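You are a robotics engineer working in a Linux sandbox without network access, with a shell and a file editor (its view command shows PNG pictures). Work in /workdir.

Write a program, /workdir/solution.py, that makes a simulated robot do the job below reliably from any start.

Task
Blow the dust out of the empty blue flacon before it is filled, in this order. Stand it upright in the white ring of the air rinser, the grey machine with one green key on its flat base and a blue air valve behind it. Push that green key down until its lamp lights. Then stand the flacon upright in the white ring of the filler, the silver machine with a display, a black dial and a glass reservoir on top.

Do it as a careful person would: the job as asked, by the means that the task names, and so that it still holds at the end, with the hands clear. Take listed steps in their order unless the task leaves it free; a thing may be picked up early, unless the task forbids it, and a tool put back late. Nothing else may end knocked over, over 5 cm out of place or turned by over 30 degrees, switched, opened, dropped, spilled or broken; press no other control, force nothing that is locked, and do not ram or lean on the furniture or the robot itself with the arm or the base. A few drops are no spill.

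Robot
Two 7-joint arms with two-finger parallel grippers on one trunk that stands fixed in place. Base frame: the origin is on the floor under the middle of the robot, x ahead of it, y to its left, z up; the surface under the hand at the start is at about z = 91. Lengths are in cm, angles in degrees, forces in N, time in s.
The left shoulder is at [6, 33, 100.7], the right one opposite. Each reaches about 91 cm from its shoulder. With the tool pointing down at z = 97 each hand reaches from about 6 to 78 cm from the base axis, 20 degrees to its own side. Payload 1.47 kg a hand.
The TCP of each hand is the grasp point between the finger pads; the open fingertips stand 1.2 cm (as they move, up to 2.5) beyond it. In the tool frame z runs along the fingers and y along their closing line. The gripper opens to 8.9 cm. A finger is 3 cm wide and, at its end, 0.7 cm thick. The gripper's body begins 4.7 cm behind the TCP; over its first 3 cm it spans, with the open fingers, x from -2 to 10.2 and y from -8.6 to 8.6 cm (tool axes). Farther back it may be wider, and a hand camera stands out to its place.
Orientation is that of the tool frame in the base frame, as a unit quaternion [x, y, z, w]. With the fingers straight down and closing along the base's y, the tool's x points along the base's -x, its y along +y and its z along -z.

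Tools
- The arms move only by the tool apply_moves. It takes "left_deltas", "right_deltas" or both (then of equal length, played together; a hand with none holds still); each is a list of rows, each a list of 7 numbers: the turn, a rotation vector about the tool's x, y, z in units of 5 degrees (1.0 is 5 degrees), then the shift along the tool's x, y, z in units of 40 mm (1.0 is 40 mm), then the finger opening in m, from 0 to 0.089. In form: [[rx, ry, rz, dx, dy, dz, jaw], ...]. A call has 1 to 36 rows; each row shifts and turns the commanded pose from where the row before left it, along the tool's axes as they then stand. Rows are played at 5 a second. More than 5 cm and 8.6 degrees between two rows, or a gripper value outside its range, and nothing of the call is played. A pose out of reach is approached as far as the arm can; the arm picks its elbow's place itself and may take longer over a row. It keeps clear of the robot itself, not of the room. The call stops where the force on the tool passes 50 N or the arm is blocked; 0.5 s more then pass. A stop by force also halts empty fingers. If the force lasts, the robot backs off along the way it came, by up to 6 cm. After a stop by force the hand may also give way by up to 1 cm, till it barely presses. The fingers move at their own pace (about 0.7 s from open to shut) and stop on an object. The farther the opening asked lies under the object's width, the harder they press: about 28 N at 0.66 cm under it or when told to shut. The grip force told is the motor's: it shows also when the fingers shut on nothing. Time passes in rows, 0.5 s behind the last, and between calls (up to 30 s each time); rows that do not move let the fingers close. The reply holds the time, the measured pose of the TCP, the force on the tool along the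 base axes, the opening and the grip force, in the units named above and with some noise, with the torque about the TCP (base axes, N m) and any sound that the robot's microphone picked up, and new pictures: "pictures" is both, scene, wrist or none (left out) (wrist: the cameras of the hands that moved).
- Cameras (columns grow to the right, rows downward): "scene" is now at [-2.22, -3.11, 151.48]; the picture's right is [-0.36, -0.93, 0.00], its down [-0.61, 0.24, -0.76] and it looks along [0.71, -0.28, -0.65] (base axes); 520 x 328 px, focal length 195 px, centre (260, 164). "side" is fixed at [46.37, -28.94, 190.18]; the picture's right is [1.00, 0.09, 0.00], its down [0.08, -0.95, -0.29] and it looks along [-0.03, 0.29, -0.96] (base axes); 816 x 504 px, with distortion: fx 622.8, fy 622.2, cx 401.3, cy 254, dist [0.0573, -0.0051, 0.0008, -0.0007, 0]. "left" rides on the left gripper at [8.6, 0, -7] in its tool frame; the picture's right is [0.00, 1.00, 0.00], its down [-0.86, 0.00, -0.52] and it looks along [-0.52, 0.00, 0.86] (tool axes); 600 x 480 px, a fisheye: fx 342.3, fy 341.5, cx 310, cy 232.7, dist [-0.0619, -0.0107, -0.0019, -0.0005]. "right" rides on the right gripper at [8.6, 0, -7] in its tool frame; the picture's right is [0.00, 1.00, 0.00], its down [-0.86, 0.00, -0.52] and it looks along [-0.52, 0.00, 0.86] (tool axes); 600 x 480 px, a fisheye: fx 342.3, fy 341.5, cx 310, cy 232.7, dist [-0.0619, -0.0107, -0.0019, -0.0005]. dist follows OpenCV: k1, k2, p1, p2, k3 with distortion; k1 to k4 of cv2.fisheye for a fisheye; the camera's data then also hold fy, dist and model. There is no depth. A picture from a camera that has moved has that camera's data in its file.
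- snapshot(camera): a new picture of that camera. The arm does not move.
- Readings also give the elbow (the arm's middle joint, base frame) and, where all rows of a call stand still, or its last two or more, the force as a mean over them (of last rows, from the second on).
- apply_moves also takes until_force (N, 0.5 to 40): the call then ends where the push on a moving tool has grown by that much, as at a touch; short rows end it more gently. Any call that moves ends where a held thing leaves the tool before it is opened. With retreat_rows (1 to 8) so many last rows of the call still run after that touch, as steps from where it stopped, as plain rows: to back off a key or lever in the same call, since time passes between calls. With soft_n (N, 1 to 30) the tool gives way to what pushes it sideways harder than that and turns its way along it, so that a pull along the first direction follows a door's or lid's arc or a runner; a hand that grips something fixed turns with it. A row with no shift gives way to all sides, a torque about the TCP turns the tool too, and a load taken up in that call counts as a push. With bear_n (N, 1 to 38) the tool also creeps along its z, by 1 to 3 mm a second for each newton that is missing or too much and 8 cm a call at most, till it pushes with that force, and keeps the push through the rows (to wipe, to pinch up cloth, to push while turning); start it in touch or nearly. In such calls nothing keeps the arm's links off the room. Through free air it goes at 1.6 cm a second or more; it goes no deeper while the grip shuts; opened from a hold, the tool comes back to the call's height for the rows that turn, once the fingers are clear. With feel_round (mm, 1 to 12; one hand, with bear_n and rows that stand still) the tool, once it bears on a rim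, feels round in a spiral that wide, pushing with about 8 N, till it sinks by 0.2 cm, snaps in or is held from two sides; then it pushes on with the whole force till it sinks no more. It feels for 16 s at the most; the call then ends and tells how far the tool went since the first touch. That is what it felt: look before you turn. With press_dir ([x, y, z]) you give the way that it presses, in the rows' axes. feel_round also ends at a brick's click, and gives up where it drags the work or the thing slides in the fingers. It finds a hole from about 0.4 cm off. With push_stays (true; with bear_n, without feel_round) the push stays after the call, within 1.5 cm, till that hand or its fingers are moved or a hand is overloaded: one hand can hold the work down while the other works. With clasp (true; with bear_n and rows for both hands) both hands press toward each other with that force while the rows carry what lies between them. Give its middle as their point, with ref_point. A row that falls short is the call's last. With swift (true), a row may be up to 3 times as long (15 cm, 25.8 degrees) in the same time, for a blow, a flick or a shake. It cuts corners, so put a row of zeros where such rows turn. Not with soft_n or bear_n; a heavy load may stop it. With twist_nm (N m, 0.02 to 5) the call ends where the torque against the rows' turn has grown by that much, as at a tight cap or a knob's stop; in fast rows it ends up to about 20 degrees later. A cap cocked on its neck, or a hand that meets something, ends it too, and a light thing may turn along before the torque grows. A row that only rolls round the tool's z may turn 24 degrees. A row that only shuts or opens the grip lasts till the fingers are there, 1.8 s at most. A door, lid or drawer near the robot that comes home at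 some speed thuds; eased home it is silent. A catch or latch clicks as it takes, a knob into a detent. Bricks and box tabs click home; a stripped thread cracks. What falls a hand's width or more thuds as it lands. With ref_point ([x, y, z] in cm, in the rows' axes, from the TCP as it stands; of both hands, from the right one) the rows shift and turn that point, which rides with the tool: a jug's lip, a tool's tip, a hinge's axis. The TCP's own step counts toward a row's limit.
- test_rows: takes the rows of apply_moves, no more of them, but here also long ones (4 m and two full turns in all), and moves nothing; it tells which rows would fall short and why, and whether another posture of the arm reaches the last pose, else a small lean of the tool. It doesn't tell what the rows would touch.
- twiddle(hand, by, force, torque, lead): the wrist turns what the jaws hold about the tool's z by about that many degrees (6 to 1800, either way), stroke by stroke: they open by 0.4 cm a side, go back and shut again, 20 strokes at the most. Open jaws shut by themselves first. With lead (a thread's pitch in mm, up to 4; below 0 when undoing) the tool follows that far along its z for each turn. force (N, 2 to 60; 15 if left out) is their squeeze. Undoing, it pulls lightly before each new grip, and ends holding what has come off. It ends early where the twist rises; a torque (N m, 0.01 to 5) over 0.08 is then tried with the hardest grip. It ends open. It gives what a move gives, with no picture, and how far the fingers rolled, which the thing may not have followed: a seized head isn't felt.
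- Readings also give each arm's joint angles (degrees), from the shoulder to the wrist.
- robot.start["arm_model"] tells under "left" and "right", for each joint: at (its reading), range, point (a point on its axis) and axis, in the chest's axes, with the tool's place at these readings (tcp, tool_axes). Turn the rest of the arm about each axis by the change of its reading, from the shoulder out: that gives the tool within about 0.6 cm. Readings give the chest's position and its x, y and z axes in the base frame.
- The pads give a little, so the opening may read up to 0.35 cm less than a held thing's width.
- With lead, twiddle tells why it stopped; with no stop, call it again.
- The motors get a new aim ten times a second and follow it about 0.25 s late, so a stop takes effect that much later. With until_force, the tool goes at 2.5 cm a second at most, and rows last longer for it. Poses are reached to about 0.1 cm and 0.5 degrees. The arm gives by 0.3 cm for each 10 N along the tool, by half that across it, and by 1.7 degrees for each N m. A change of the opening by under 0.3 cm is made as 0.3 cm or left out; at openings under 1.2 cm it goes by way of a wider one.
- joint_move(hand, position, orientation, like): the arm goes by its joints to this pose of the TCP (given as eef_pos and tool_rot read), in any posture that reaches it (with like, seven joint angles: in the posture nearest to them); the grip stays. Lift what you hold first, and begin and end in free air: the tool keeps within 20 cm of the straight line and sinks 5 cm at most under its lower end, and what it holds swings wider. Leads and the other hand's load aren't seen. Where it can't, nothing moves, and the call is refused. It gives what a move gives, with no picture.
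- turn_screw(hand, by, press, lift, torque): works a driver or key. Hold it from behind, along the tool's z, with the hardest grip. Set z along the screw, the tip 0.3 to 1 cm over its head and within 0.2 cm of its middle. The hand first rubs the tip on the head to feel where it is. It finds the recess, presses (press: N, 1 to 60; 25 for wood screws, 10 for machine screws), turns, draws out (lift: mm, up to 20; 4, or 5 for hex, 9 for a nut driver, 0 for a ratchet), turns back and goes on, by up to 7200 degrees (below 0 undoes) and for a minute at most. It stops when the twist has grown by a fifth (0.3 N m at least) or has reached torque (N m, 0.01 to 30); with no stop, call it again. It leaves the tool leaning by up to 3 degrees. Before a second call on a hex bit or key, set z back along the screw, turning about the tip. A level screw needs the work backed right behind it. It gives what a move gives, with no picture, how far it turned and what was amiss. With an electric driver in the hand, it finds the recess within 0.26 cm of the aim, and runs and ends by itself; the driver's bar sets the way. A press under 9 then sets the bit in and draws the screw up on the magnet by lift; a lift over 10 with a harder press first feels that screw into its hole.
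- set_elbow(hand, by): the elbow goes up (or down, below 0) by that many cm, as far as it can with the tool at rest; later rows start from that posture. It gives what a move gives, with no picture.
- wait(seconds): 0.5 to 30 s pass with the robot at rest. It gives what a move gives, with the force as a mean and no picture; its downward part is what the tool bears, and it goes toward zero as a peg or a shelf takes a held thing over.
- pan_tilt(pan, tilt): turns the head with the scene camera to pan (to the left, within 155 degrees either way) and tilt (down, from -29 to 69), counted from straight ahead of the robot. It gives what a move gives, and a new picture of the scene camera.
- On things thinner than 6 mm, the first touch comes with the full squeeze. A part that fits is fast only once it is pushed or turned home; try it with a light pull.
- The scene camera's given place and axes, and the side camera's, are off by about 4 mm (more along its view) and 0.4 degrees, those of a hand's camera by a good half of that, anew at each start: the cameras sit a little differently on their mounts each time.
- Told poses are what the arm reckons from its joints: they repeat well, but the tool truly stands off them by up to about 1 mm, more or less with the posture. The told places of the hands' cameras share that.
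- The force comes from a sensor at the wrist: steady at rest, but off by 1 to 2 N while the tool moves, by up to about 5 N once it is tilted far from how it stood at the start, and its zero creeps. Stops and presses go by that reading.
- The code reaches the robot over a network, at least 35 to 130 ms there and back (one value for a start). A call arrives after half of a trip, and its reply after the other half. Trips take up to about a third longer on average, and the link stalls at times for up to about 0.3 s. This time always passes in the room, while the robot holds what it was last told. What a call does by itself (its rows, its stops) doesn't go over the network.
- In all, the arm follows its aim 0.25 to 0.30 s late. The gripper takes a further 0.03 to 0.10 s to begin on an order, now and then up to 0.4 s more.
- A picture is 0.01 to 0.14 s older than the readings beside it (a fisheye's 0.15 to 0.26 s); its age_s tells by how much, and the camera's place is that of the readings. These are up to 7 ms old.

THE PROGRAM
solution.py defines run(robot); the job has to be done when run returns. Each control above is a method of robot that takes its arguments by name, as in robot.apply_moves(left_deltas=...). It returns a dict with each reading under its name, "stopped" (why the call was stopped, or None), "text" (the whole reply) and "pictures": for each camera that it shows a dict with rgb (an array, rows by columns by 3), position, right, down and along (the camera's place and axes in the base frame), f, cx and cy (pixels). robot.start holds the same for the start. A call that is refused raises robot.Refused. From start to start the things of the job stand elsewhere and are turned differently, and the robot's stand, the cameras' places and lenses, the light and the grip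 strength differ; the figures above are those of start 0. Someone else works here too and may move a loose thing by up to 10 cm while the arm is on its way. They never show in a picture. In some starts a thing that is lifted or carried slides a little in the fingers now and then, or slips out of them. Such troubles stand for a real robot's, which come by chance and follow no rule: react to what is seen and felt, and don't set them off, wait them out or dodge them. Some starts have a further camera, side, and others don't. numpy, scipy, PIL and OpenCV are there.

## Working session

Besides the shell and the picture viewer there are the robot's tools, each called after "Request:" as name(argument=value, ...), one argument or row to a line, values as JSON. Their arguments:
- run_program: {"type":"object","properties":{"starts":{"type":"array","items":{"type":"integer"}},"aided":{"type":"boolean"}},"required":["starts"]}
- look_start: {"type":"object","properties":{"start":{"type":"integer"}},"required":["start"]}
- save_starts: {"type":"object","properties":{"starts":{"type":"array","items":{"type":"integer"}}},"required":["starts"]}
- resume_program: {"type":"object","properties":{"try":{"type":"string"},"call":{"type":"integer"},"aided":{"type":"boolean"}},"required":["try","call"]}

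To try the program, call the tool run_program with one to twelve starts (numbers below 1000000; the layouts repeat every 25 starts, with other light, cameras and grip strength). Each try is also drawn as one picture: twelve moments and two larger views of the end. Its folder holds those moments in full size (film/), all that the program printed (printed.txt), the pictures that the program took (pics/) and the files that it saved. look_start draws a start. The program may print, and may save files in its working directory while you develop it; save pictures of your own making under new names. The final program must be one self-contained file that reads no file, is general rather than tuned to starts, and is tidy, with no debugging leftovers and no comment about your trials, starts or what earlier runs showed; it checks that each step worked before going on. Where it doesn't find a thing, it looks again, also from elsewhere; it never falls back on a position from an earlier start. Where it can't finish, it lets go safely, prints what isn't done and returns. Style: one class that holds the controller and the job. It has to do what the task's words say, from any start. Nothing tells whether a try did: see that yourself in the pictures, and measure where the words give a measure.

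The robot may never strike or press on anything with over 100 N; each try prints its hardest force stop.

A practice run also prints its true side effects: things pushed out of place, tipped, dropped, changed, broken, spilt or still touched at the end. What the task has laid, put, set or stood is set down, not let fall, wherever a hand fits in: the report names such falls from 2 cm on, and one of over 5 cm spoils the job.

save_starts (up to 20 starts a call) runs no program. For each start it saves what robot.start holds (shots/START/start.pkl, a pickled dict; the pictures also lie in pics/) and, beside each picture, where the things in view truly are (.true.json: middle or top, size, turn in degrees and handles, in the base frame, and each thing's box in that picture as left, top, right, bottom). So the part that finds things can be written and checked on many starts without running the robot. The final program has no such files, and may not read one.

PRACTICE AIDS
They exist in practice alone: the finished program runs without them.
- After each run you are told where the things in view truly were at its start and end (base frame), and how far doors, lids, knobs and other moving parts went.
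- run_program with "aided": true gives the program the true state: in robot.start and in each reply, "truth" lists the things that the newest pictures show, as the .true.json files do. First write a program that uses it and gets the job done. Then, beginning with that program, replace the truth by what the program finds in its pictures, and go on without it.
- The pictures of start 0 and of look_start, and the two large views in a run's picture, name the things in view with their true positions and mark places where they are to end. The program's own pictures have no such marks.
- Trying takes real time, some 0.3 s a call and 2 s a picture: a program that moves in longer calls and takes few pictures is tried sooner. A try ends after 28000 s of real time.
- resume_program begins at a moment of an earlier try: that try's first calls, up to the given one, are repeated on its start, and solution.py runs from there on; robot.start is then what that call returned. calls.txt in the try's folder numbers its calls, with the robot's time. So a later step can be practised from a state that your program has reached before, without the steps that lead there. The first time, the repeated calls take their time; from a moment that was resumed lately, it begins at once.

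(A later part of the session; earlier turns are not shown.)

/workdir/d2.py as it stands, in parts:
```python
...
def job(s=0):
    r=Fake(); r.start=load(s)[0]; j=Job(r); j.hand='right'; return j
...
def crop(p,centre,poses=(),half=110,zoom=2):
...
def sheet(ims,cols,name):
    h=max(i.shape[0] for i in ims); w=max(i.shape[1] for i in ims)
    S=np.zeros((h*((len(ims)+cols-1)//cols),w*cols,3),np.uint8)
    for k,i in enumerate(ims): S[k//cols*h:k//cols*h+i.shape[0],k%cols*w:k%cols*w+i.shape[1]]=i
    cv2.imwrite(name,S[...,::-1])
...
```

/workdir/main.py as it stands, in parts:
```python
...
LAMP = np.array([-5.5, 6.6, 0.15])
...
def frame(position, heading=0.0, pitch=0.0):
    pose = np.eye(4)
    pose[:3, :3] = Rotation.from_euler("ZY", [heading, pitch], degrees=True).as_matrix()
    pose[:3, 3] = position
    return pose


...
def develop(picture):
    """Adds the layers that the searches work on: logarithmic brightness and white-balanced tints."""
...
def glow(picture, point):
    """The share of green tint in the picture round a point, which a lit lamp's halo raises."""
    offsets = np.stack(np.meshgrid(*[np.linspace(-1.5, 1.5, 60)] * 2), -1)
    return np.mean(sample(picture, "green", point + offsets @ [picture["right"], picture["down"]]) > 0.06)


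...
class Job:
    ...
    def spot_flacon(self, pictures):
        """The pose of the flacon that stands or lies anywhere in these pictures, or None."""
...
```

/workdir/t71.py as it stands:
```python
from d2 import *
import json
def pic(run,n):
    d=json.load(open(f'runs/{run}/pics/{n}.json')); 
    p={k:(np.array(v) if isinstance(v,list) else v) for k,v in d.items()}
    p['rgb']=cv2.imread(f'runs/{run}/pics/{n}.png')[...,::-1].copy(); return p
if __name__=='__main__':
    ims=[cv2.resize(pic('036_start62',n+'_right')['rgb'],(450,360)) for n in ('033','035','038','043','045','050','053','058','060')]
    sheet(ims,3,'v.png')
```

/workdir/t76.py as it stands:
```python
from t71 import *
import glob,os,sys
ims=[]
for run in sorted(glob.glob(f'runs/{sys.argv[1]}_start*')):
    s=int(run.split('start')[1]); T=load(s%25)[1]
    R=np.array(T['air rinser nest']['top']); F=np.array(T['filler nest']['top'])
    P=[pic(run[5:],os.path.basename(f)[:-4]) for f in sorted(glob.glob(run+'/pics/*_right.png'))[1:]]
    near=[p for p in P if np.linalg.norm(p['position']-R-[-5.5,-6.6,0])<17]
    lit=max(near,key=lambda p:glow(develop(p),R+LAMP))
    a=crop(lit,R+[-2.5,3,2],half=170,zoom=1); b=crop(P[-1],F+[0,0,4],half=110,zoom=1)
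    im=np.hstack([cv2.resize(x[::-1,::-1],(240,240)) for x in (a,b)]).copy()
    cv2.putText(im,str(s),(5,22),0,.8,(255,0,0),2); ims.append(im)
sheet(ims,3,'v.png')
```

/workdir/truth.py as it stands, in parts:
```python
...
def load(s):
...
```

Request:
run_program(
  starts=[75,76,77,78,79,80,81,82,83,84,85,86],
)

```text
start 75: the program ran to its end; ended at 138 s after 97 calls; force stops 0; side effects: none; picture: runs/042_start75/film.png
truly, at the start (base frame, cm): flacon middle [35.4, -1.8, 94.9], turned -24.0 degrees; air rinser nest top [57.0, 18.0, 93.0], turned -90.0 degrees; blow key of the air rinser middle [51.5, 11.4, 93.4], slid to -0.0 (shut 0.0, open 0.3); filler nest top [57.0, -23.0, 93.0], turned -90.0 degrees; polishing cloth middle [37.7, 34.2, 91.1], its own corners [[46.0, 25.4, 91.1], [46.6, 42.1, 91.2], [29.9, 42.8, 91.1], [29.3, 26.1, 91.2]], 100% lying open; air valve of the air rinser middle [70.8, 18.0, 113.5], turned to 90.0 degrees (shut 0.0, open 90.0); dose dial of the flacon filler middle [52.9, -32.8, 97.2], turned to 0.0 degrees (shut 0.0, open 120.0)
truly, at the end (base frame, cm): flacon middle [57.2, -23.0, 96.9], turned -16.0 degrees; air rinser nest top [57.0, 18.0, 93.0], turned -90.0 degrees; blow key of the air rinser middle [51.5, 11.4, 93.4], slid to -0.0 (shut 0.0, open 0.3); filler nest top [57.0, -23.0, 93.0], turned -90.0 degrees; polishing cloth middle [37.7, 34.2, 91.1], its own corners [[46.0, 25.4, 91.1], [46.6, 42.1, 91.2], [29.9, 42.8, 91.1], [29.3, 26.1, 91.2]], 100% lying open; dose dial of the flacon filler middle [52.9, -32.8, 97.2], turned to 0.0 degrees (shut 0.0, open 120.0); power switch of the flacon filler middle [56.6, -41.0, 105.9], turned to -0.0 degrees (shut 0.0, open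 50.0); spray head middle [38.0, -46.0, 99.4], turned 90.0 degrees; fill key of the flacon filler middle [53.6, -40.5, 95.8], slid to -0.0 (shut 0.0, open 0.3)
truly, parts that move: blow key of the air rinser slides from 0 (shut) to 3 (open) mm: -0 at the start, -0 to 3 on the way, -0 at the end; air valve of the air rinser turns from 0 (shut) to 90 (open) degrees: 90 at the start, 90 to 90 on the way, 90 at the end; dose dial of the flacon filler turns from 0 (shut) to 120 (open) degrees: 0 at the start, 0 to 0 on the way, 0 at the end; power switch of the flacon filler turns from 0 (shut) to 50 (open) degrees: -0 at the start, -0 to -0 on the way, -0 at the end; fill key of the flacon filler slides from 0 (shut) to 3 (open) mm: -0 at the start, -0 to -0 on the way, -0 at the end; top left bottling bench drawer slides from 0 (shut) to 475 (open) mm: 0 at the start, 0 to 0 on the way, 0 at the end; second left bottling bench drawer slides from 0 (shut) to 475 (open) mm: 0 at the start, 0 to 0 on the way, 0 at the end
Setback: the flacon is not where it was.
Done: the flacon is blown out and stands in the filler's ring.

start 76: the program ran to its end; ended at 120 s after 88 calls; force stops 0; side effects: none; picture: runs/042_start76/film.png
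truly, at the start (base frame, cm): flacon middle [51.4, -9.4, 94.9], turned -65.0 degrees; air rinser nest top [57.0, 13.0, 93.0], turned -90.0 degrees; blow key of the air rinser middle [51.5, 6.4, 93.4], slid to -0.0 (shut 0.0, open 0.3); filler nest top [57.0, -28.0, 93.0], turned -90.0 degrees; polishing cloth middle [37.7, 29.3, 91.1], its own corners [[46.0, 20.4, 91.1], [46.5, 37.1, 91.2], [29.8, 37.8, 91.1], [29.3, 21.1, 91.2]], 100% lying open; air valve of the air rinser middle [70.8, 13.0, 113.5], turned to 90.0 degrees (shut 0.0, open 90.0); dose dial of the flacon filler middle [52.9, -37.8, 97.2], turned to 0.0 degrees (shut 0.0, open 120.0); power switch of the flacon filler middle [56.6, -46.0, 105.9], turned to -0.0 degrees (shut 0.0, open 50.0); fill key of the flacon filler middle [53.6, -45.5, 95.8], slid to -0.0 (shut 0.0, open 0.3)
truly, at the end (base frame, cm): flacon middle [56.9, -27.9, 96.9], turned -77.0 degrees; air rinser nest top [57.0, 13.0, 93.0], turned -90.0 degrees; blow key of the air rinser middle [51.5, 6.4, 93.4], slid to -0.0 (shut 0.0, open 0.3); filler nest top [57.0, -28.0, 93.0], turned -90.0 degrees; polishing cloth middle [37.7, 29.3, 91.1], its own corners [[46.0, 20.4, 91.1], [46.5, 37.1, 91.2], [29.8, 37.8, 91.1], [29.3, 21.1, 91.2]], 100% lying open; dose dial of the flacon filler middle [52.9, -37.8, 97.2], turned to 0.0 degrees (shut 0.0, open 120.0); air valve of the air rinser middle [70.8, 13.0, 113.5], turned to 90.0 degrees (shut 0.0, open 90.0)
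truly, parts that move: blow key of the air rinser slides from 0 (shut) to 3 (open) mm: -0 at the start, -0 to 3 on the way, -0 at the end; air valve of the air rinser turns from 0 (shut) to 90 (open) degrees: 90 at the start, 90 to 90 on the way, 90 at the end; dose dial of the flacon filler turns from 0 (shut) to 120 (open) degrees: 0 at the start, 0 to 0 on the way, 0 at the end; power switch of the flacon filler turns from 0 (shut) to 50 (open) degrees: -0 at the start, -0 to -0 on the way, -0 at the end; fill key of the flacon filler slides from 0 (shut) to 3 (open) mm: -0 at the start, -0 to -0 on the way, -0 at the end; top left bottling bench drawer slides from 0 (shut) to 475 (open) mm: 0 at the start, 0 to 0 on the way, 0 at the end; second left bottling bench drawer slides from 0 (shut) to 475 (open) mm: 0 at the start, 0 to 0 on the way, 0 at the end
Done: the flacon is blown out and stands in the filler's ring.

start 77: the program ran to its end; ended at 119 s after 88 calls; force stops 0; side effects: none; picture: runs/042_start77/film.png
truly, at the start (base frame, cm): flacon middle [59.8, -0.3, 94.9], turned -108.0 degrees; air rinser nest top [72.0, 23.0, 93.0], turned -90.0 degrees; blow key of the air rinser middle [66.5, 16.4, 93.4], slid to -0.0 (shut 0.0, open 0.3); filler nest top [72.0, -18.0, 93.0], turned -90.0 degrees; polishing cloth middle [52.7, 39.2, 91.1], its own corners [[61.0, 30.4, 91.1], [61.6, 47.1, 91.2], [44.9, 47.8, 91.1], [44.3, 31.1, 91.2]], 100% lying open; dose dial of the flacon filler middle [67.9, -27.8, 97.2], turned to 0.0 degrees (shut 0.0, open 120.0); power switch of the flacon filler middle [71.6, -36.0, 105.9], turned to -0.0 degrees (shut 0.0, open 50.0)
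truly, at the end (base frame, cm): flacon middle [71.9, -18.0, 96.9], turned -90.0 degrees; air rinser nest top [72.0, 23.0, 93.0], turned -90.0 degrees; blow key of the air rinser middle [66.5, 16.4, 93.4], slid to -0.0 (shut 0.0, open 0.3); filler nest top [72.0, -18.0, 93.0], turned -90.0 degrees; polishing cloth middle [52.7, 39.2, 91.1], its own corners [[61.0, 30.4, 91.1], [61.6, 47.1, 91.2], [44.9, 47.8, 91.1], [44.3, 31.1, 91.2]], 100% lying open
truly, parts that move: blow key of the air rinser slides from 0 (shut) to 3 (open) mm: -0 at the start, -0 to 3 on the way, -0 at the end; dose dial of the flacon filler turns from 0 (shut) to 120 (open) degrees: 0 at the start, 0 to 0 on the way, 0 at the end; power switch of the flacon filler turns from 0 (shut) to 50 (open) degrees: -0 at the start, -0 to -0 on the way, -0 at the end; air valve of the air rinser turns from 0 (shut) to 90 (open) degrees: 90 at the start, 90 to 90 on the way, 90 at the end; top left bottling bench drawer slides from 0 (shut) to 475 (open) mm: 0 at the start, 0 to 0 on the way, 0 at the end; second left bottling bench drawer slides from 0 (shut) to 475 (open) mm: 0 at the start, 0 to 0 on the way, 0 at the end; fill key of the flacon filler slides from 0 (shut) to 3 (open) mm: -0 at the start, -0 to -0 on the way, -0 at the end
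Done: the flacon is blown out and stands in the filler's ring.

start 78: the program ran to its end; ended at 169 s after 117 calls; force stops 0; side effects: none; picture: runs/042_start78/film.png
truly, at the start (base frame, cm): flacon middle [37.8, -14.0, 94.9], turned -10.0 degrees; air rinser nest top [62.0, 23.0, 93.0], turned -90.0 degrees; blow key of the air rinser middle [56.5, 16.4, 93.4], slid to -0.0 (shut 0.0, open 0.3); filler nest top [62.0, -18.0, 93.0], turned -90.0 degrees; dose dial of the flacon filler middle [57.9, -27.8, 97.2], turned to 0.0 degrees (shut 0.0, open 120.0); power switch of the flacon filler middle [61.6, -36.0, 105.9], turned to -0.0 degrees (shut 0.0, open 50.0); fill key of the flacon filler middle [58.6, -35.5, 95.8], slid to -0.0 (shut 0.0, open 0.3); polishing cloth middle [42.7, 39.2, 91.1], its own corners [[51.0, 30.4, 91.1], [51.6, 47.1, 91.2], [34.9, 47.8, 91.1], [34.3, 31.1, 91.2]], 100% lying open; air valve of the air rinser middle [75.8, 23.0, 113.5], turned to 90.0 degrees (shut 0.0, open 90.0)
truly, at the end (base frame, cm): flacon middle [61.9, -18.0, 96.9], turned 57.0 degrees; air rinser nest top [62.0, 23.0, 93.0], turned -90.0 degrees; blow key of the air rinser middle [56.5, 16.4, 93.4], slid to -0.0 (shut 0.0, open 0.3); filler nest top [62.0, -18.0, 93.0], turned -90.0 degrees; polishing cloth middle [42.7, 39.2, 91.1], its own corners [[51.0, 30.4, 91.1], [51.6, 47.1, 91.2], [34.9, 47.8, 91.1], [34.3, 31.1, 91.2]], 100% lying open; dose dial of the flacon filler middle [57.9, -27.8, 97.2], turned to 0.0 degrees (shut 0.0, open 120.0); power switch of the flacon filler middle [61.6, -36.0, 105.9], turned to -0.0 degrees (shut 0.0, open 50.0); fill key of the flacon filler middle [58.6, -35.5, 95.8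], slid to -0.0 (shut 0.0, open 0.3)
truly, parts that move: blow key of the air rinser slides from 0 (shut) to 3 (open) mm: -0 at the start, -0 to 3 on the way, -0 at the end; dose dial of the flacon filler turns from 0 (shut) to 120 (open) degrees: 0 at the start, 0 to 0 on the way, 0 at the end; power switch of the flacon filler turns from 0 (shut) to 50 (open) degrees: -0 at the start, -0 to -0 on the way, -0 at the end; fill key of the flacon filler slides from 0 (shut) to 3 (open) mm: -0 at the start, -0 to -0 on the way, -0 at the end; air valve of the air rinser turns from 0 (shut) to 90 (open) degrees: 90 at the start, 90 to 90 on the way, 90 at the end; top left bottling bench drawer slides from 0 (shut) to 475 (open) mm: 0 at the start, 0 to 0 on the way, 0 at the end; second left bottling bench drawer slides from 0 (shut) to 475 (open) mm: 0 at the start, 0 to 0 on the way, 0 at the end; pump switch of the vacuum tester turns from 0 (shut) to 50 (open) degrees: -0 at the start, -0 to -0 on the way, -0 at the end
Setback: the flacon is not where it was.
Setback: the flacon has slid in the fingers.
Done: the flacon is blown out and stands in the filler's ring.

start 79: the program ran to its end; ended at 121 s after 86 calls; force stops 0; side effects: none; picture: runs/042_start79/film.png
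truly, at the start (base frame, cm): flacon middle [38.6, -4.5, 94.9], turned 105.0 degrees; air rinser nest top [62.0, 23.0, 93.0], turned -90.0 degrees; blow key of the air rinser middle [56.5, 16.4, 93.4], slid to -0.0 (shut 0.0, open 0.3); filler nest top [62.0, -18.0, 93.0], turned -90.0 degrees; polishing cloth middle [42.7, 39.2, 91.1], its own corners [[51.0, 30.4, 91.1], [51.6, 47.1, 91.2], [34.9, 47.8, 91.1], [34.3, 31.1, 91.2]], 100% lying open; dose dial of the flacon filler middle [57.9, -27.8, 97.2], turned to 0.0 degrees (shut 0.0, open 120.0); power switch of the flacon filler middle [61.6, -36.0, 105.9], turned to -0.0 degrees (shut 0.0, open 50.0); air valve of the air rinser middle [75.8, 23.0, 113.5], turned to 90.0 degrees (shut 0.0, open 90.0); spray head middle [43.0, -43.6, 99.4], turned 90.0 degrees; fill key of the flacon filler middle [58.6, -35.5, 95.8], slid to -0.0 (shut 0.0, open 0.3)
truly, at the end (base frame, cm): flacon middle [62.0, -18.1, 96.9], turned 131.0 degrees; air rinser nest top [62.0, 23.0, 93.0], turned -90.0 degrees; blow key of the air rinser middle [56.5, 16.4, 93.4], slid to -0.0 (shut 0.0, open 0.3); filler nest top [62.0, -18.0, 93.0], turned -90.0 degrees; polishing cloth middle [42.7, 39.2, 91.1], its own corners [[51.0, 30.4, 91.1], [51.6, 47.1, 91.2], [34.9, 47.8, 91.1], [34.3, 31.1, 91.2]], 100% lying open; dose dial of the flacon filler middle [57.9, -27.8, 97.2], turned to 0.0 degrees (shut 0.0, open 120.0); power switch of the flacon filler middle [61.6, -36.0, 105.9], turned to -0.0 degrees (shut 0.0, open 50.0); spray head middle [43.0, -43.6, 99.4], turned 90.0 degrees; fill key of the flacon filler middle [58.6, -35.5, 95.8], slid to -0.0 (shut 0.0, open 0.3); flacon middle [43.0, -43.6, 94.9], turned 90.0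 degrees
truly, parts that move: blow key of the air rinser slides from 0 (shut) to 3 (open) mm: -0 at the start, -0 to 3 on the way, -0 at the end; dose dial of the flacon filler turns from 0 (shut) to 120 (open) degrees: 0 at the start, 0 to 0 on the way, 0 at the end; power switch of the flacon filler turns from 0 (shut) to 50 (open) degrees: -0 at the start, -0 to -0 on the way, -0 at the end; air valve of the air rinser turns from 0 (shut) to 90 (open) degrees: 90 at the start, 90 to 90 on the way, 90 at the end; fill key of the flacon filler slides from 0 (shut) to 3 (open) mm: -0 at the start, -0 to -0 on the way, -0 at the end; top left bottling bench drawer slides from 0 (shut) to 475 (open) mm: 0 at the start, 0 to 0 on the way, 0 at the end; second left bottling bench drawer slides from 0 (shut) to 475 (open) mm: 0 at the start, 0 to 0 on the way, 0 at the end
Done: the flacon is blown out and stands in the filler's ring.

start 80: the program ran to its end; ended at 121 s after 88 calls; force stops 0; side effects: none; picture: runs/042_start80/film.png
truly, at the start (base frame, cm): flacon middle [52.3, 4.8, 94.9], turned 64.0 degrees; air rinser nest top [77.0, 18.0, 93.0], turned -90.0 degrees; blow key of the air rinser middle [71.5, 11.4, 93.4], slid to -0.0 (shut 0.0, open 0.3); filler nest top [77.0, -23.0, 93.0], turned -90.0 degrees; polishing cloth middle [57.7, 34.3, 91.1], its own corners [[66.0, 25.4, 91.1], [66.5, 42.1, 91.2], [49.8, 42.8, 91.1], [49.3, 26.1, 91.2]], 100% lying open
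truly, at the end (base frame, cm): flacon middle [77.1, -23.0, 96.9], turned 65.0 degrees; air rinser nest top [77.0, 18.0, 93.0], turned -90.0 degrees; blow key of the air rinser middle [71.5, 11.4, 93.4], slid to -0.0 (shut 0.0, open 0.3); filler nest top [77.0, -23.0, 93.0], turned -90.0 degrees
truly, parts that move: blow key of the air rinser slides from 0 (shut) to 3 (open) mm: -0 at the start, -0 to 3 on the way, -0 at the end; air valve of the air rinser turns from 0 (shut) to 90 (open) degrees: 90 at the start, 90 to 90 on the way, 90 at the end; top left bottling bench drawer slides from 0 (shut) to 475 (open) mm: 0 at the start, 0 to 0 on the way, 0 at the end; second left bottling bench drawer slides from 0 (shut) to 475 (open) mm: 0 at the start, 0 to 0 on the way, 0 at the end; dose dial of the flacon filler turns from 0 (shut) to 120 (open) degrees: 0 at the start, 0 to 0 on the way, 0 at the end; power switch of the flacon filler turns from 0 (shut) to 50 (open) degrees: -0 at the start, -0 to -0 on the way, -0 at the end; fill key of the flacon filler slides from 0 (shut) to 3 (open) mm: -0 at the start, -0 to -0 on the way, -0 at the end
Done: the flacon is blown out and stands in the filler's ring.

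start 81: the program ran to its end; ended at 119 s after 90 calls; force stops 0; side effects: none; picture: runs/042_start81/film.png
truly, at the start (base frame, cm): flacon middle [65.6, 5.0, 94.9], turned 150.0 degrees; air rinser nest top [62.0, 23.0, 93.0], turned -90.0 degrees; blow key of the air rinser middle [56.5, 16.4, 93.4], slid to -0.0 (shut 0.0, open 0.3); filler nest top [62.0, -18.0, 93.0], turned -90.0 degrees; polishing cloth middle [42.7, 39.3, 91.1], its own corners [[51.0, 30.4, 91.1], [51.5, 47.1, 91.2], [34.8, 47.8, 91.1], [34.3, 31.1, 91.2]], 100% lying open; dose dial of the flacon filler middle [57.9, -27.8, 97.2], turned to 0.0 degrees (shut 0.0, open 120.0); air valve of the air rinser middle [75.8, 23.0, 113.5], turned to 90.0 degrees (shut 0.0, open 90.0)
truly, at the end (base frame, cm): flacon middle [62.0, -17.9, 96.9], turned 147.0 degrees; air rinser nest top [62.0, 23.0, 93.0], turned -90.0 degrees; blow key of the air rinser middle [56.5, 16.4, 93.4], slid to -0.0 (shut 0.0, open 0.3); filler nest top [62.0, -18.0, 93.0], turned -90.0 degrees; polishing cloth middle [42.7, 39.3, 91.1], its own corners [[51.0, 30.4, 91.1], [51.5, 47.1, 91.2], [34.8, 47.8, 91.1], [34.3, 31.1, 91.2]], 100% lying open; dose dial of the flacon filler middle [57.9, -27.8, 97.2], turned to 0.0 degrees (shut 0.0, open 120.0); power switch of the flacon filler middle [61.6, -36.0, 105.9], turned to -0.0 degrees (shut 0.0, open 50.0); fill key of the flacon filler middle [58.6, -35.5, 95.8], slid to -0.0 (shut 0.0, open 0.3)
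truly, parts that move: blow key of the air rinser slides from 0 (shut) to 3 (open) mm: -0 at the start, -0 to 3 on the way, -0 at the end; dose dial of the flacon filler turns from 0 (shut) to 120 (open) degrees: 0 at the start, 0 to 0 on the way, 0 at the end; air valve of the air rinser turns from 0 (shut) to 90 (open) degrees: 90 at the start, 90 to 90 on the way, 90 at the end; power switch of the flacon filler turns from 0 (shut) to 50 (open) degrees: -0 at the start, -0 to -0 on the way, -0 at the end; fill key of the flacon filler slides from 0 (shut) to 3 (open) mm: -0 at the start, -0 to -0 on the way, -0 at the end; top left bottling bench drawer slides from 0 (shut) to 475 (open) mm: 0 at the start, 0 to 0 on the way, 0 at the end; second left bottling bench drawer slides from 0 (shut) to 475 (open) mm: 0 at the start, 0 to 0 on the way, 0 at the end
Done: the flacon is blown out and stands in the filler's ring.

start 82: the program ran to its end; ended at 133 s after 96 calls; force stops 0; side effects: none; picture: runs/042_start82/film.png
truly, at the start (base frame, cm): flacon middle [49.7, -8.7, 94.9], turned -158.0 degrees; air rinser nest top [67.0, 8.0, 93.0], turned -90.0 degrees; blow key of the air rinser middle [61.5, 1.4, 93.4], slid to -0.0 (shut 0.0, open 0.3); filler nest top [67.0, -33.0, 93.0], turned -90.0 degrees; polishing cloth middle [47.7, 24.2, 91.1], its own corners [[56.0, 15.4, 91.1], [56.6, 32.1, 91.2], [39.9, 32.8, 91.1], [39.3, 16.1, 91.2]], 100% lying open
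truly, at the end (base frame, cm): flacon middle [66.9, -33.0, 96.9], turned -178.0 degrees; air rinser nest top [67.0, 8.0, 93.0], turned -90.0 degrees; blow key of the air rinser middle [61.5, 1.4, 93.4], slid to -0.0 (shut 0.0, open 0.3); filler nest top [67.0, -33.0, 93.0], turned -90.0 degrees
truly, parts that move: blow key of the air rinser slides from 0 (shut) to 3 (open) mm: -0 at the start, -0 to 3 on the way, -0 at the end; air valve of the air rinser turns from 0 (shut) to 90 (open) degrees: 90 at the start, 90 to 90 on the way, 90 at the end; top left bottling bench drawer slides from 0 (shut) to 475 (open) mm: 0 at the start, 0 to 0 on the way, 0 at the end; second left bottling bench drawer slides from 0 (shut) to 475 (open) mm: 0 at the start, 0 to 0 on the way, 0 at the end; dose dial of the flacon filler turns from 0 (shut) to 120 (open) degrees: 0 at the start, 0 to 0 on the way, 0 at the end; fill key of the flacon filler slides from 0 (shut) to 3 (open) mm: -0 at the start, -0 to -0 on the way, -0 at the end; power switch of the flacon filler turns from 0 (shut) to 50 (open) degrees: -0 at the start, -0 to -0 on the way, -0 at the end
Setback: the flacon is not where it was.
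Done: the flacon is blown out and stands in the filler's ring.

start 83: the program ran to its end; ended at 138 s after 96 calls; force stops 0; side effects: none; picture: runs/042_start83/film.png
truly, at the start (base frame, cm): flacon middle [45.5, -17.6, 94.9], turned 177.0 degrees; air rinser nest top [62.0, 23.0, 93.0], turned -90.0 degrees; blow key of the air rinser middle [56.5, 16.4, 93.4], slid to -0.0 (shut 0.0, open 0.3); filler nest top [62.0, -18.0, 93.0], turned -90.0 degrees; dose dial of the flacon filler middle [57.9, -27.8, 97.2], turned to 0.0 degrees (shut 0.0, open 120.0); power switch of the flacon filler middle [61.6, -36.0, 105.9], turned to -0.0 degrees (shut 0.0, open 50.0); polishing cloth middle [42.7, 39.3, 91.1], its own corners [[51.0, 30.4, 91.1], [51.5, 47.1, 91.2], [34.8, 47.8, 91.1], [34.3, 31.1, 91.2]], 100% lying open; fill key of the flacon filler middle [58.6, -35.5, 95.8], slid to -0.0 (shut 0.0, open 0.3); air valve of the air rinser middle [75.8, 23.0, 113.5], turned to 90.0 degrees (shut 0.0, open 90.0)
truly, at the end (base frame, cm): flacon middle [61.9, -18.0, 96.9], turned -176.0 degrees; air rinser nest top [62.0, 23.0, 93.0], turned -90.0 degrees; blow key of the air rinser middle [56.5, 16.4, 93.4], slid to -0.0 (shut 0.0, open 0.3); filler nest top [62.0, -18.0, 93.0], turned -90.0 degrees; polishing cloth middle [42.7, 39.3, 91.1], its own corners [[51.0, 30.4, 91.1], [51.5, 47.1, 91.2], [34.8, 47.8, 91.1], [34.3, 31.1, 91.2]], 100% lying open; dose dial of the flacon filler middle [57.9, -27.8, 97.2], turned to 0.0 degrees (shut 0.0, open 120.0); power switch of the flacon filler middle [61.6, -36.0, 105.9], turned to -0.0 degrees (shut 0.0, open 50.0); fill key of the flacon filler middle [58.6, -35.5,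 95.8], slid to -0.0 (shut 0.0, open 0.3)
truly, parts that move: blow key of the air rinser slides from 0 (shut) to 3 (open) mm: -0 at the start, -0 to 3 on the way, -0 at the end; dose dial of the flacon filler turns from 0 (shut) to 120 (open) degrees: 0 at the start, 0 to 0 on the way, 0 at the end; power switch of the flacon filler turns from 0 (shut) to 50 (open) degrees: -0 at the start, -0 to -0 on the way, -0 at the end; fill key of the flacon filler slides from 0 (shut) to 3 (open) mm: -0 at the start, -0 to -0 on the way, -0 at the end; air valve of the air rinser turns from 0 (shut) to 90 (open) degrees: 90 at the start, 90 to 90 on the way, 90 at the end; top left bottling bench drawer slides from 0 (shut) to 475 (open) mm: 0 at the start, 0 to 0 on the way, 0 at the end; second left bottling bench drawer slides from 0 (shut) to 475 (open) mm: 0 at the start, 0 to 0 on the way, 0 at the end
Setback: the flacon is not where it was.
Done: the flacon is blown out and stands in the filler's ring.

start 84: the program ran to its end; ended at 113 s after 86 calls; force stops 0; side effects: none; picture: runs/042_start84/film.png
truly, at the start (base frame, cm): flacon middle [37.0, 16.9, 94.9], turned 62.0 degrees; air rinser nest top [57.0, 18.0, 93.0], turned -90.0 degrees; blow key of the air rinser middle [51.5, 11.4, 93.4], slid to -0.0 (shut 0.0, open 0.3); filler nest top [57.0, -23.0, 93.0], turned -90.0 degrees; dose dial of the flacon filler middle [52.9, -32.8, 97.2], turned to 0.0 degrees (shut 0.0, open 120.0); power switch of the flacon filler middle [56.6, -41.0, 105.9], turned to -0.0 degrees (shut 0.0, open 50.0); fill key of the flacon filler middle [53.6, -40.5, 95.8], slid to -0.0 (shut 0.0, open 0.3); polishing cloth middle [37.7,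 34.2, 91.1], its own corners [[46.0, 25.4, 91.1], [46.6, 42.1, 91.2], [29.9, 42.8, 91.1], [29.3, 26.1, 91.2]], 100% lying open
truly, at the end (base frame, cm): flacon middle [57.0, -23.0, 96.9], turned 34.0 degrees; air rinser nest top [57.0, 18.0, 93.0], turned -90.0 degrees; blow key of the air rinser middle [51.5, 11.4, 93.4], slid to -0.0 (shut 0.0, open 0.3); filler nest top [57.0, -23.0, 93.0], turned -90.0 degrees; polishing cloth middle [37.7, 34.2, 91.1], its own corners [[46.0, 25.4, 91.1], [46.6, 42.1, 91.2], [29.9, 42.8, 91.1], [29.3, 26.1, 91.2]], 100% lying open; dose dial of the flacon filler middle [52.9, -32.8, 97.2], turned to 0.0 degrees (shut 0.0, open 120.0); power switch of the flacon filler middle [56.6, -41.0, 105.9], turned to -0.0 degrees (shut 0.0, open 50.0); fill key of the flacon filler middle [53.6, -40.5, 95.8], slid to -0.0 (shut 0.0, open 0.3)
truly, parts that move: blow key of the air rinser slides from 0 (shut) to 3 (open) mm: -0 at the start, -0 to 3 on the way, -0 at the end; dose dial of the flacon filler turns from 0 (shut) to 120 (open) degrees: 0 at the start, 0 to 0 on the way, 0 at the end; power switch of the flacon filler turns from 0 (shut) to 50 (open) degrees: -0 at the start, -0 to -0 on the way, -0 at the end; fill key of the flacon filler slides from 0 (shut) to 3 (open) mm: -0 at the start, -0 to -0 on the way, -0 at the end; air valve of the air rinser turns from 0 (shut) to 90 (open) degrees: 90 at the start, 90 to 90 on the way, 90 at the end; top left bottling bench drawer slides from 0 (shut) to 475 (open) mm: 0 at the start, 0 to 0 on the way, 0 at the end; second left bottling bench drawer slides from 0 (shut) to 475 (open) mm: 0 at the start, 0 to 0 on the way, 0 at the end
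Done: the flacon is blown out and stands in the filler's ring.

start 85: the program ran to its end; ended at 120 s after 86 calls; force stops 0; side effects: none; picture: runs/042_start85/film.png
truly, at the start (base frame, cm): flacon middle [46.0, -3.6, 94.9], turned 91.0 degrees; air rinser nest top [67.0, 18.0, 93.0], turned -90.0 degrees; blow key of the air rinser middle [61.5, 11.4, 93.4], slid to -0.0 (shut 0.0, open 0.3); filler nest top [67.0, -23.0, 93.0], turned -90.0 degrees; polishing cloth middle [47.7, 34.3, 91.1], its own corners [[56.0, 25.4, 91.1], [56.5, 42.1, 91.2], [39.8, 42.8, 91.1], [39.3, 26.1, 91.2]], 100% lying open; dose dial of the flacon filler middle [62.9, -32.8, 97.2], turned to 0.0 degrees (shut 0.0, open 120.0); power switch of the flacon filler middle [66.6, -41.0, 105.9], turned to -0.0 degrees (shut 0.0, open 50.0)
truly, at the end (base frame, cm): flacon middle [67.0, -22.9, 96.9], turned 102.0 degrees; air rinser nest top [67.0, 18.0, 93.0], turned -90.0 degrees; blow key of the air rinser middle [61.5, 11.4, 93.4], slid to -0.0 (shut 0.0, open 0.3); filler nest top [67.0, -23.0, 93.0], turned -90.0 degrees; polishing cloth middle [47.7, 34.3, 91.1], its own corners [[56.0, 25.4, 91.1], [56.5, 42.1, 91.2], [39.8, 42.8, 91.1], [39.3, 26.1, 91.2]], 100% lying open; dose dial of the flacon filler middle [62.9, -32.8, 97.2], turned to 0.0 degrees (shut 0.0, open 120.0)
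truly, parts that move: blow key of the air rinser slides from 0 (shut) to 3 (open) mm: -0 at the start, -0 to 3 on the way, -0 at the end; dose dial of the flacon filler turns from 0 (shut) to 120 (open) degrees: 0 at the start, 0 to 0 on the way, 0 at the end; power switch of the flacon filler turns from 0 (shut) to 50 (open) degrees: -0 at the start, -0 to -0 on the way, -0 at the end; air valve of the air rinser turns from 0 (shut) to 90 (open) degrees: 90 at the start, 90 to 90 on the way, 90 at the end; top left bottling bench drawer slides from 0 (shut) to 475 (open) mm: 0 at the start, 0 to 0 on the way, 0 at the end; second left bottling bench drawer slides from 0 (shut) to 475 (open) mm: 0 at the start, 0 to 0 on the way, 0 at the end; fill key of the flacon filler slides from 0 (shut) to 3 (open) mm: -0 at the start, -0 to -0 on the way, -0 at the end
Done: the flacon is blown out and stands in the filler's ring.

start 86: the program ran to its end; ended at 129 s after 98 calls; force stops 0; side effects: none; picture: runs/042_start86/film.png
truly, at the start (base frame, cm): flacon middle [44.3, 13.3, 94.9], turned -99.0 degrees; air rinser nest top [67.0, 18.0, 93.0], turned -90.0 degrees; blow key of the air rinser middle [61.5, 11.4, 93.4], slid to -0.0 (shut 0.0, open 0.3); filler nest top [67.0, -23.0, 93.0], turned -90.0 degrees; dose dial of the flacon filler middle [62.9, -32.8, 97.2], turned to 0.0 degrees (shut 0.0, open 120.0); polishing cloth middle [47.7, 34.2, 91.1], its own corners [[56.0, 25.4, 91.1], [56.6, 42.1, 91.2], [39.9, 42.8, 91.1], [39.3, 26.1, 91.2]], 100% lying open; power switch of the flacon filler middle [66.6, -41.0, 105.9], turned to -0.0 degrees (shut 0.0, open 50.0); fill key of the flacon filler middle [63.6, -40.5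, 95.8], slid to -0.0 (shut 0.0, open 0.3)
truly, at the end (base frame, cm): flacon middle [66.9, -22.9, 96.9], turned -109.0 degrees; air rinser nest top [67.0, 18.0, 93.0], turned -90.0 degrees; blow key of the air rinser middle [61.5, 11.4, 93.4], slid to -0.0 (shut 0.0, open 0.3); filler nest top [67.0, -23.0, 93.0], turned -90.0 degrees; polishing cloth middle [47.7, 34.2, 91.1], its own corners [[56.0, 25.4, 91.1], [56.6, 42.1, 91.2], [39.9, 42.8, 91.1], [39.3, 26.1, 91.2]], 100% lying open; dose dial of the flacon filler middle [62.9, -32.8, 97.2], turned to 0.0 degrees (shut 0.0, open 120.0)
truly, parts that move: blow key of the air rinser slides from 0 (shut) to 3 (open) mm: -0 at the start, -0 to 3 on the way, -0 at the end; dose dial of the flacon filler turns from 0 (shut) to 120 (open) degrees: 0 at the start, 0 to 0 on the way, 0 at the end; power switch of the flacon filler turns from 0 (shut) to 50 (open) degrees: -0 at the start, -0 to -0 on the way, -0 at the end; fill key of the flacon filler slides from 0 (shut) to 3 (open) mm: -0 at the start, -0 to -0 on the way, -0 at the end; air valve of the air rinser turns from 0 (shut) to 90 (open) degrees: 90 at the start, 90 to 90 on the way, 90 at the end; top left bottling bench drawer slides from 0 (shut) to 475 (open) mm: 0 at the start, 0 to 0 on the way, 0 at the end; second left bottling bench drawer slides from 0 (shut) to 475 (open) mm: 0 at the start, 0 to 0 on the way, 0 at the end
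Setback: the flacon is not where it was.
Done: the flacon is blown out and stands in the filler's ring.
```

```bash
cd /workdir; cmp main.py solution.py && cmp solution.py runs/042_start86/solution.py && cmp solution.py runs/039_start65/solution.py && echo "solution.py is the version tried"
python t76.py 042
cat > t78.py <<'EOF'
from t71 import *
import glob,os
for run in ('039_start71','039_start95','042_start75','042_start78','042_start82','042_start83','042_start86'):
    s=int(run.split('start')[1])%25; j=job(s); T=load(s)[1]
    j.machines={'rinser':frame(T['air rinser nest']['top']),'filler':frame(T['filler nest']['top'])}
    out=[]
    for f in sorted(glob.glob(f'runs/{run}/pics/*_right.png'))[1:10]:
        p=develop(pic(run,os.path.basename(f)[:-4]))
        if p['position'][2]>102.9:
            r=j.spot_flacon([p]); out.append(None if r is None else r[:2,3].round(1).tolist())
    print(run,out)
EOF
python t78.py
grep -nE "open\(|pickle|truth|imwrite|TODO|start [0-9]|debug" solution.py; grep -c "^class " solution.py; grep -n "print(" solution.py; python -m pyflakes solution.py 2>&1 | head -3
```

```text
solution.py is the version tried
039_start71 [[49.1, -8.7], [49.2, -8.9], [41.9, -10.4], [41.9, -10.8]]
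039_start95 [None, [31.2, -12.5], [35.0, -18.3], [34.5, -18.4]]
042_start75 [[35.4, -1.9], [35.2, -1.9], None, [32.2, -10.8]]
042_start78 [[38.2, -14.1], [38.1, -14.4], [42.1, -22.9], [41.8, -23.4]]
042_start82 [[49.6, -8.9], [49.9, -9.0], [59.7, -10.2], [59.8, -10.2]]
042_start83 [[45.3, -17.6], [45.5, -17.7], [48.8, -13.3], [49.1, -13.4]]
042_start86 [[44.0, 13.3], [44.1, 13.3], [46.1, 8.5], [46.2, 8.7]]
1
986:                print("Done: the flacon is blown out and stands in the filler's ring.")
989:                print(f"Setback: {setback}.")
993:            print("Not done: the flacon is not blown out.")
994:        print("Not done: the flacon is not confirmed to stand in the filler's ring.")
python3.13: No module named pyflakes
```

View /workdir/v.png

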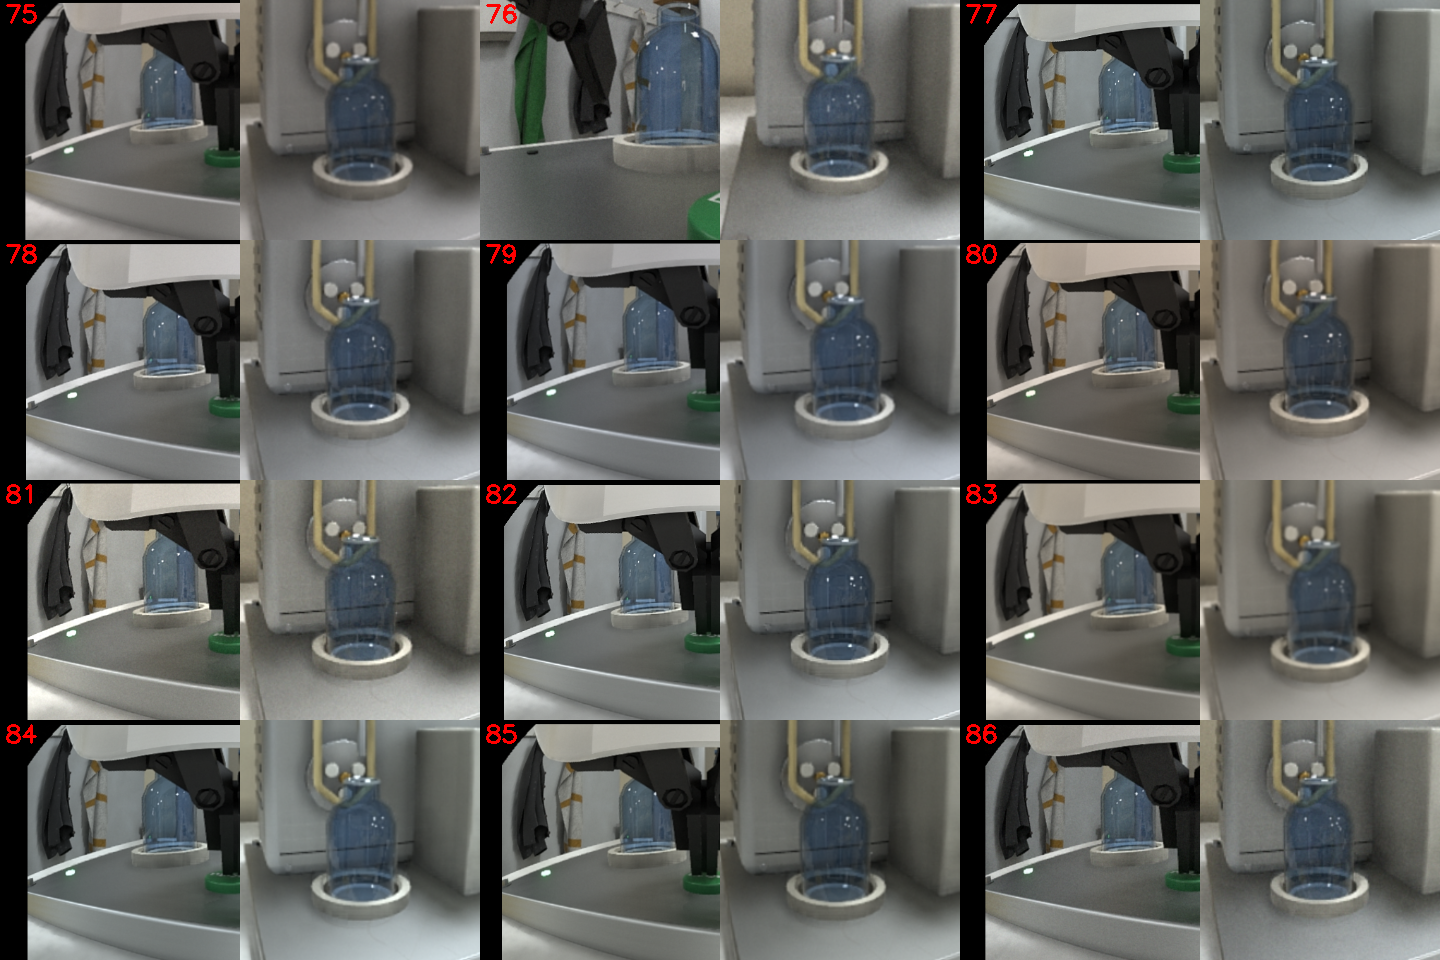

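```bash
cd /workdir; cat > t79.py <<'EOF'
from t71 import *
import glob,os
run='042_start76'; R=np.array(load(1)[1]['air rinser nest']['top']); ims=[]
for f in sorted(glob.glob(f'runs/{run}/pics/*_right.png'))[1:]:
    n=os.path.basename(f)[:-4]; p=pic(run,n)
    if abs(p['along'][2]+0.36)<0.08 and np.linalg.norm(p['position']-R)<30:
        g=glow(develop(p),R+LAMP); print(n,p['position'],round(g,3))
        im=crop(p,R+[-2.5,3,2],half=170,zoom=1)[::-1,::-1].copy(); cv2.putText(im,n[:3],(5,22),0,.8,(255,0,0),2); ims.append(im)
sheet(ims,4,'v.png')
EOF
python t79.py
```

```text
051_right [ 37.74   2.51 101.94] 0.0
052_right [ 37.74   2.51 101.94] 0.002
054_right [40.59  3.37 97.72] 0.0
058_right [40.56  3.39 96.53] 0.146
060_right [ 37.67   2.6  102.06] 0.0
```

View /workdir/v.png

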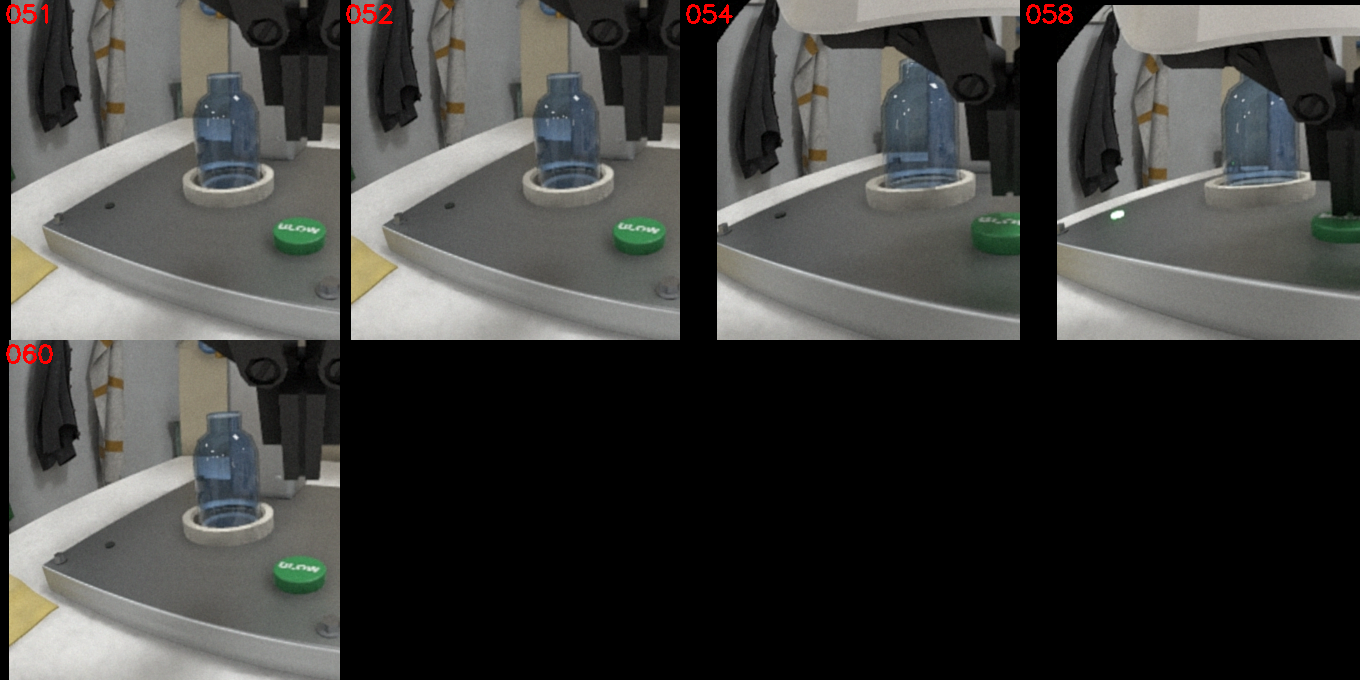

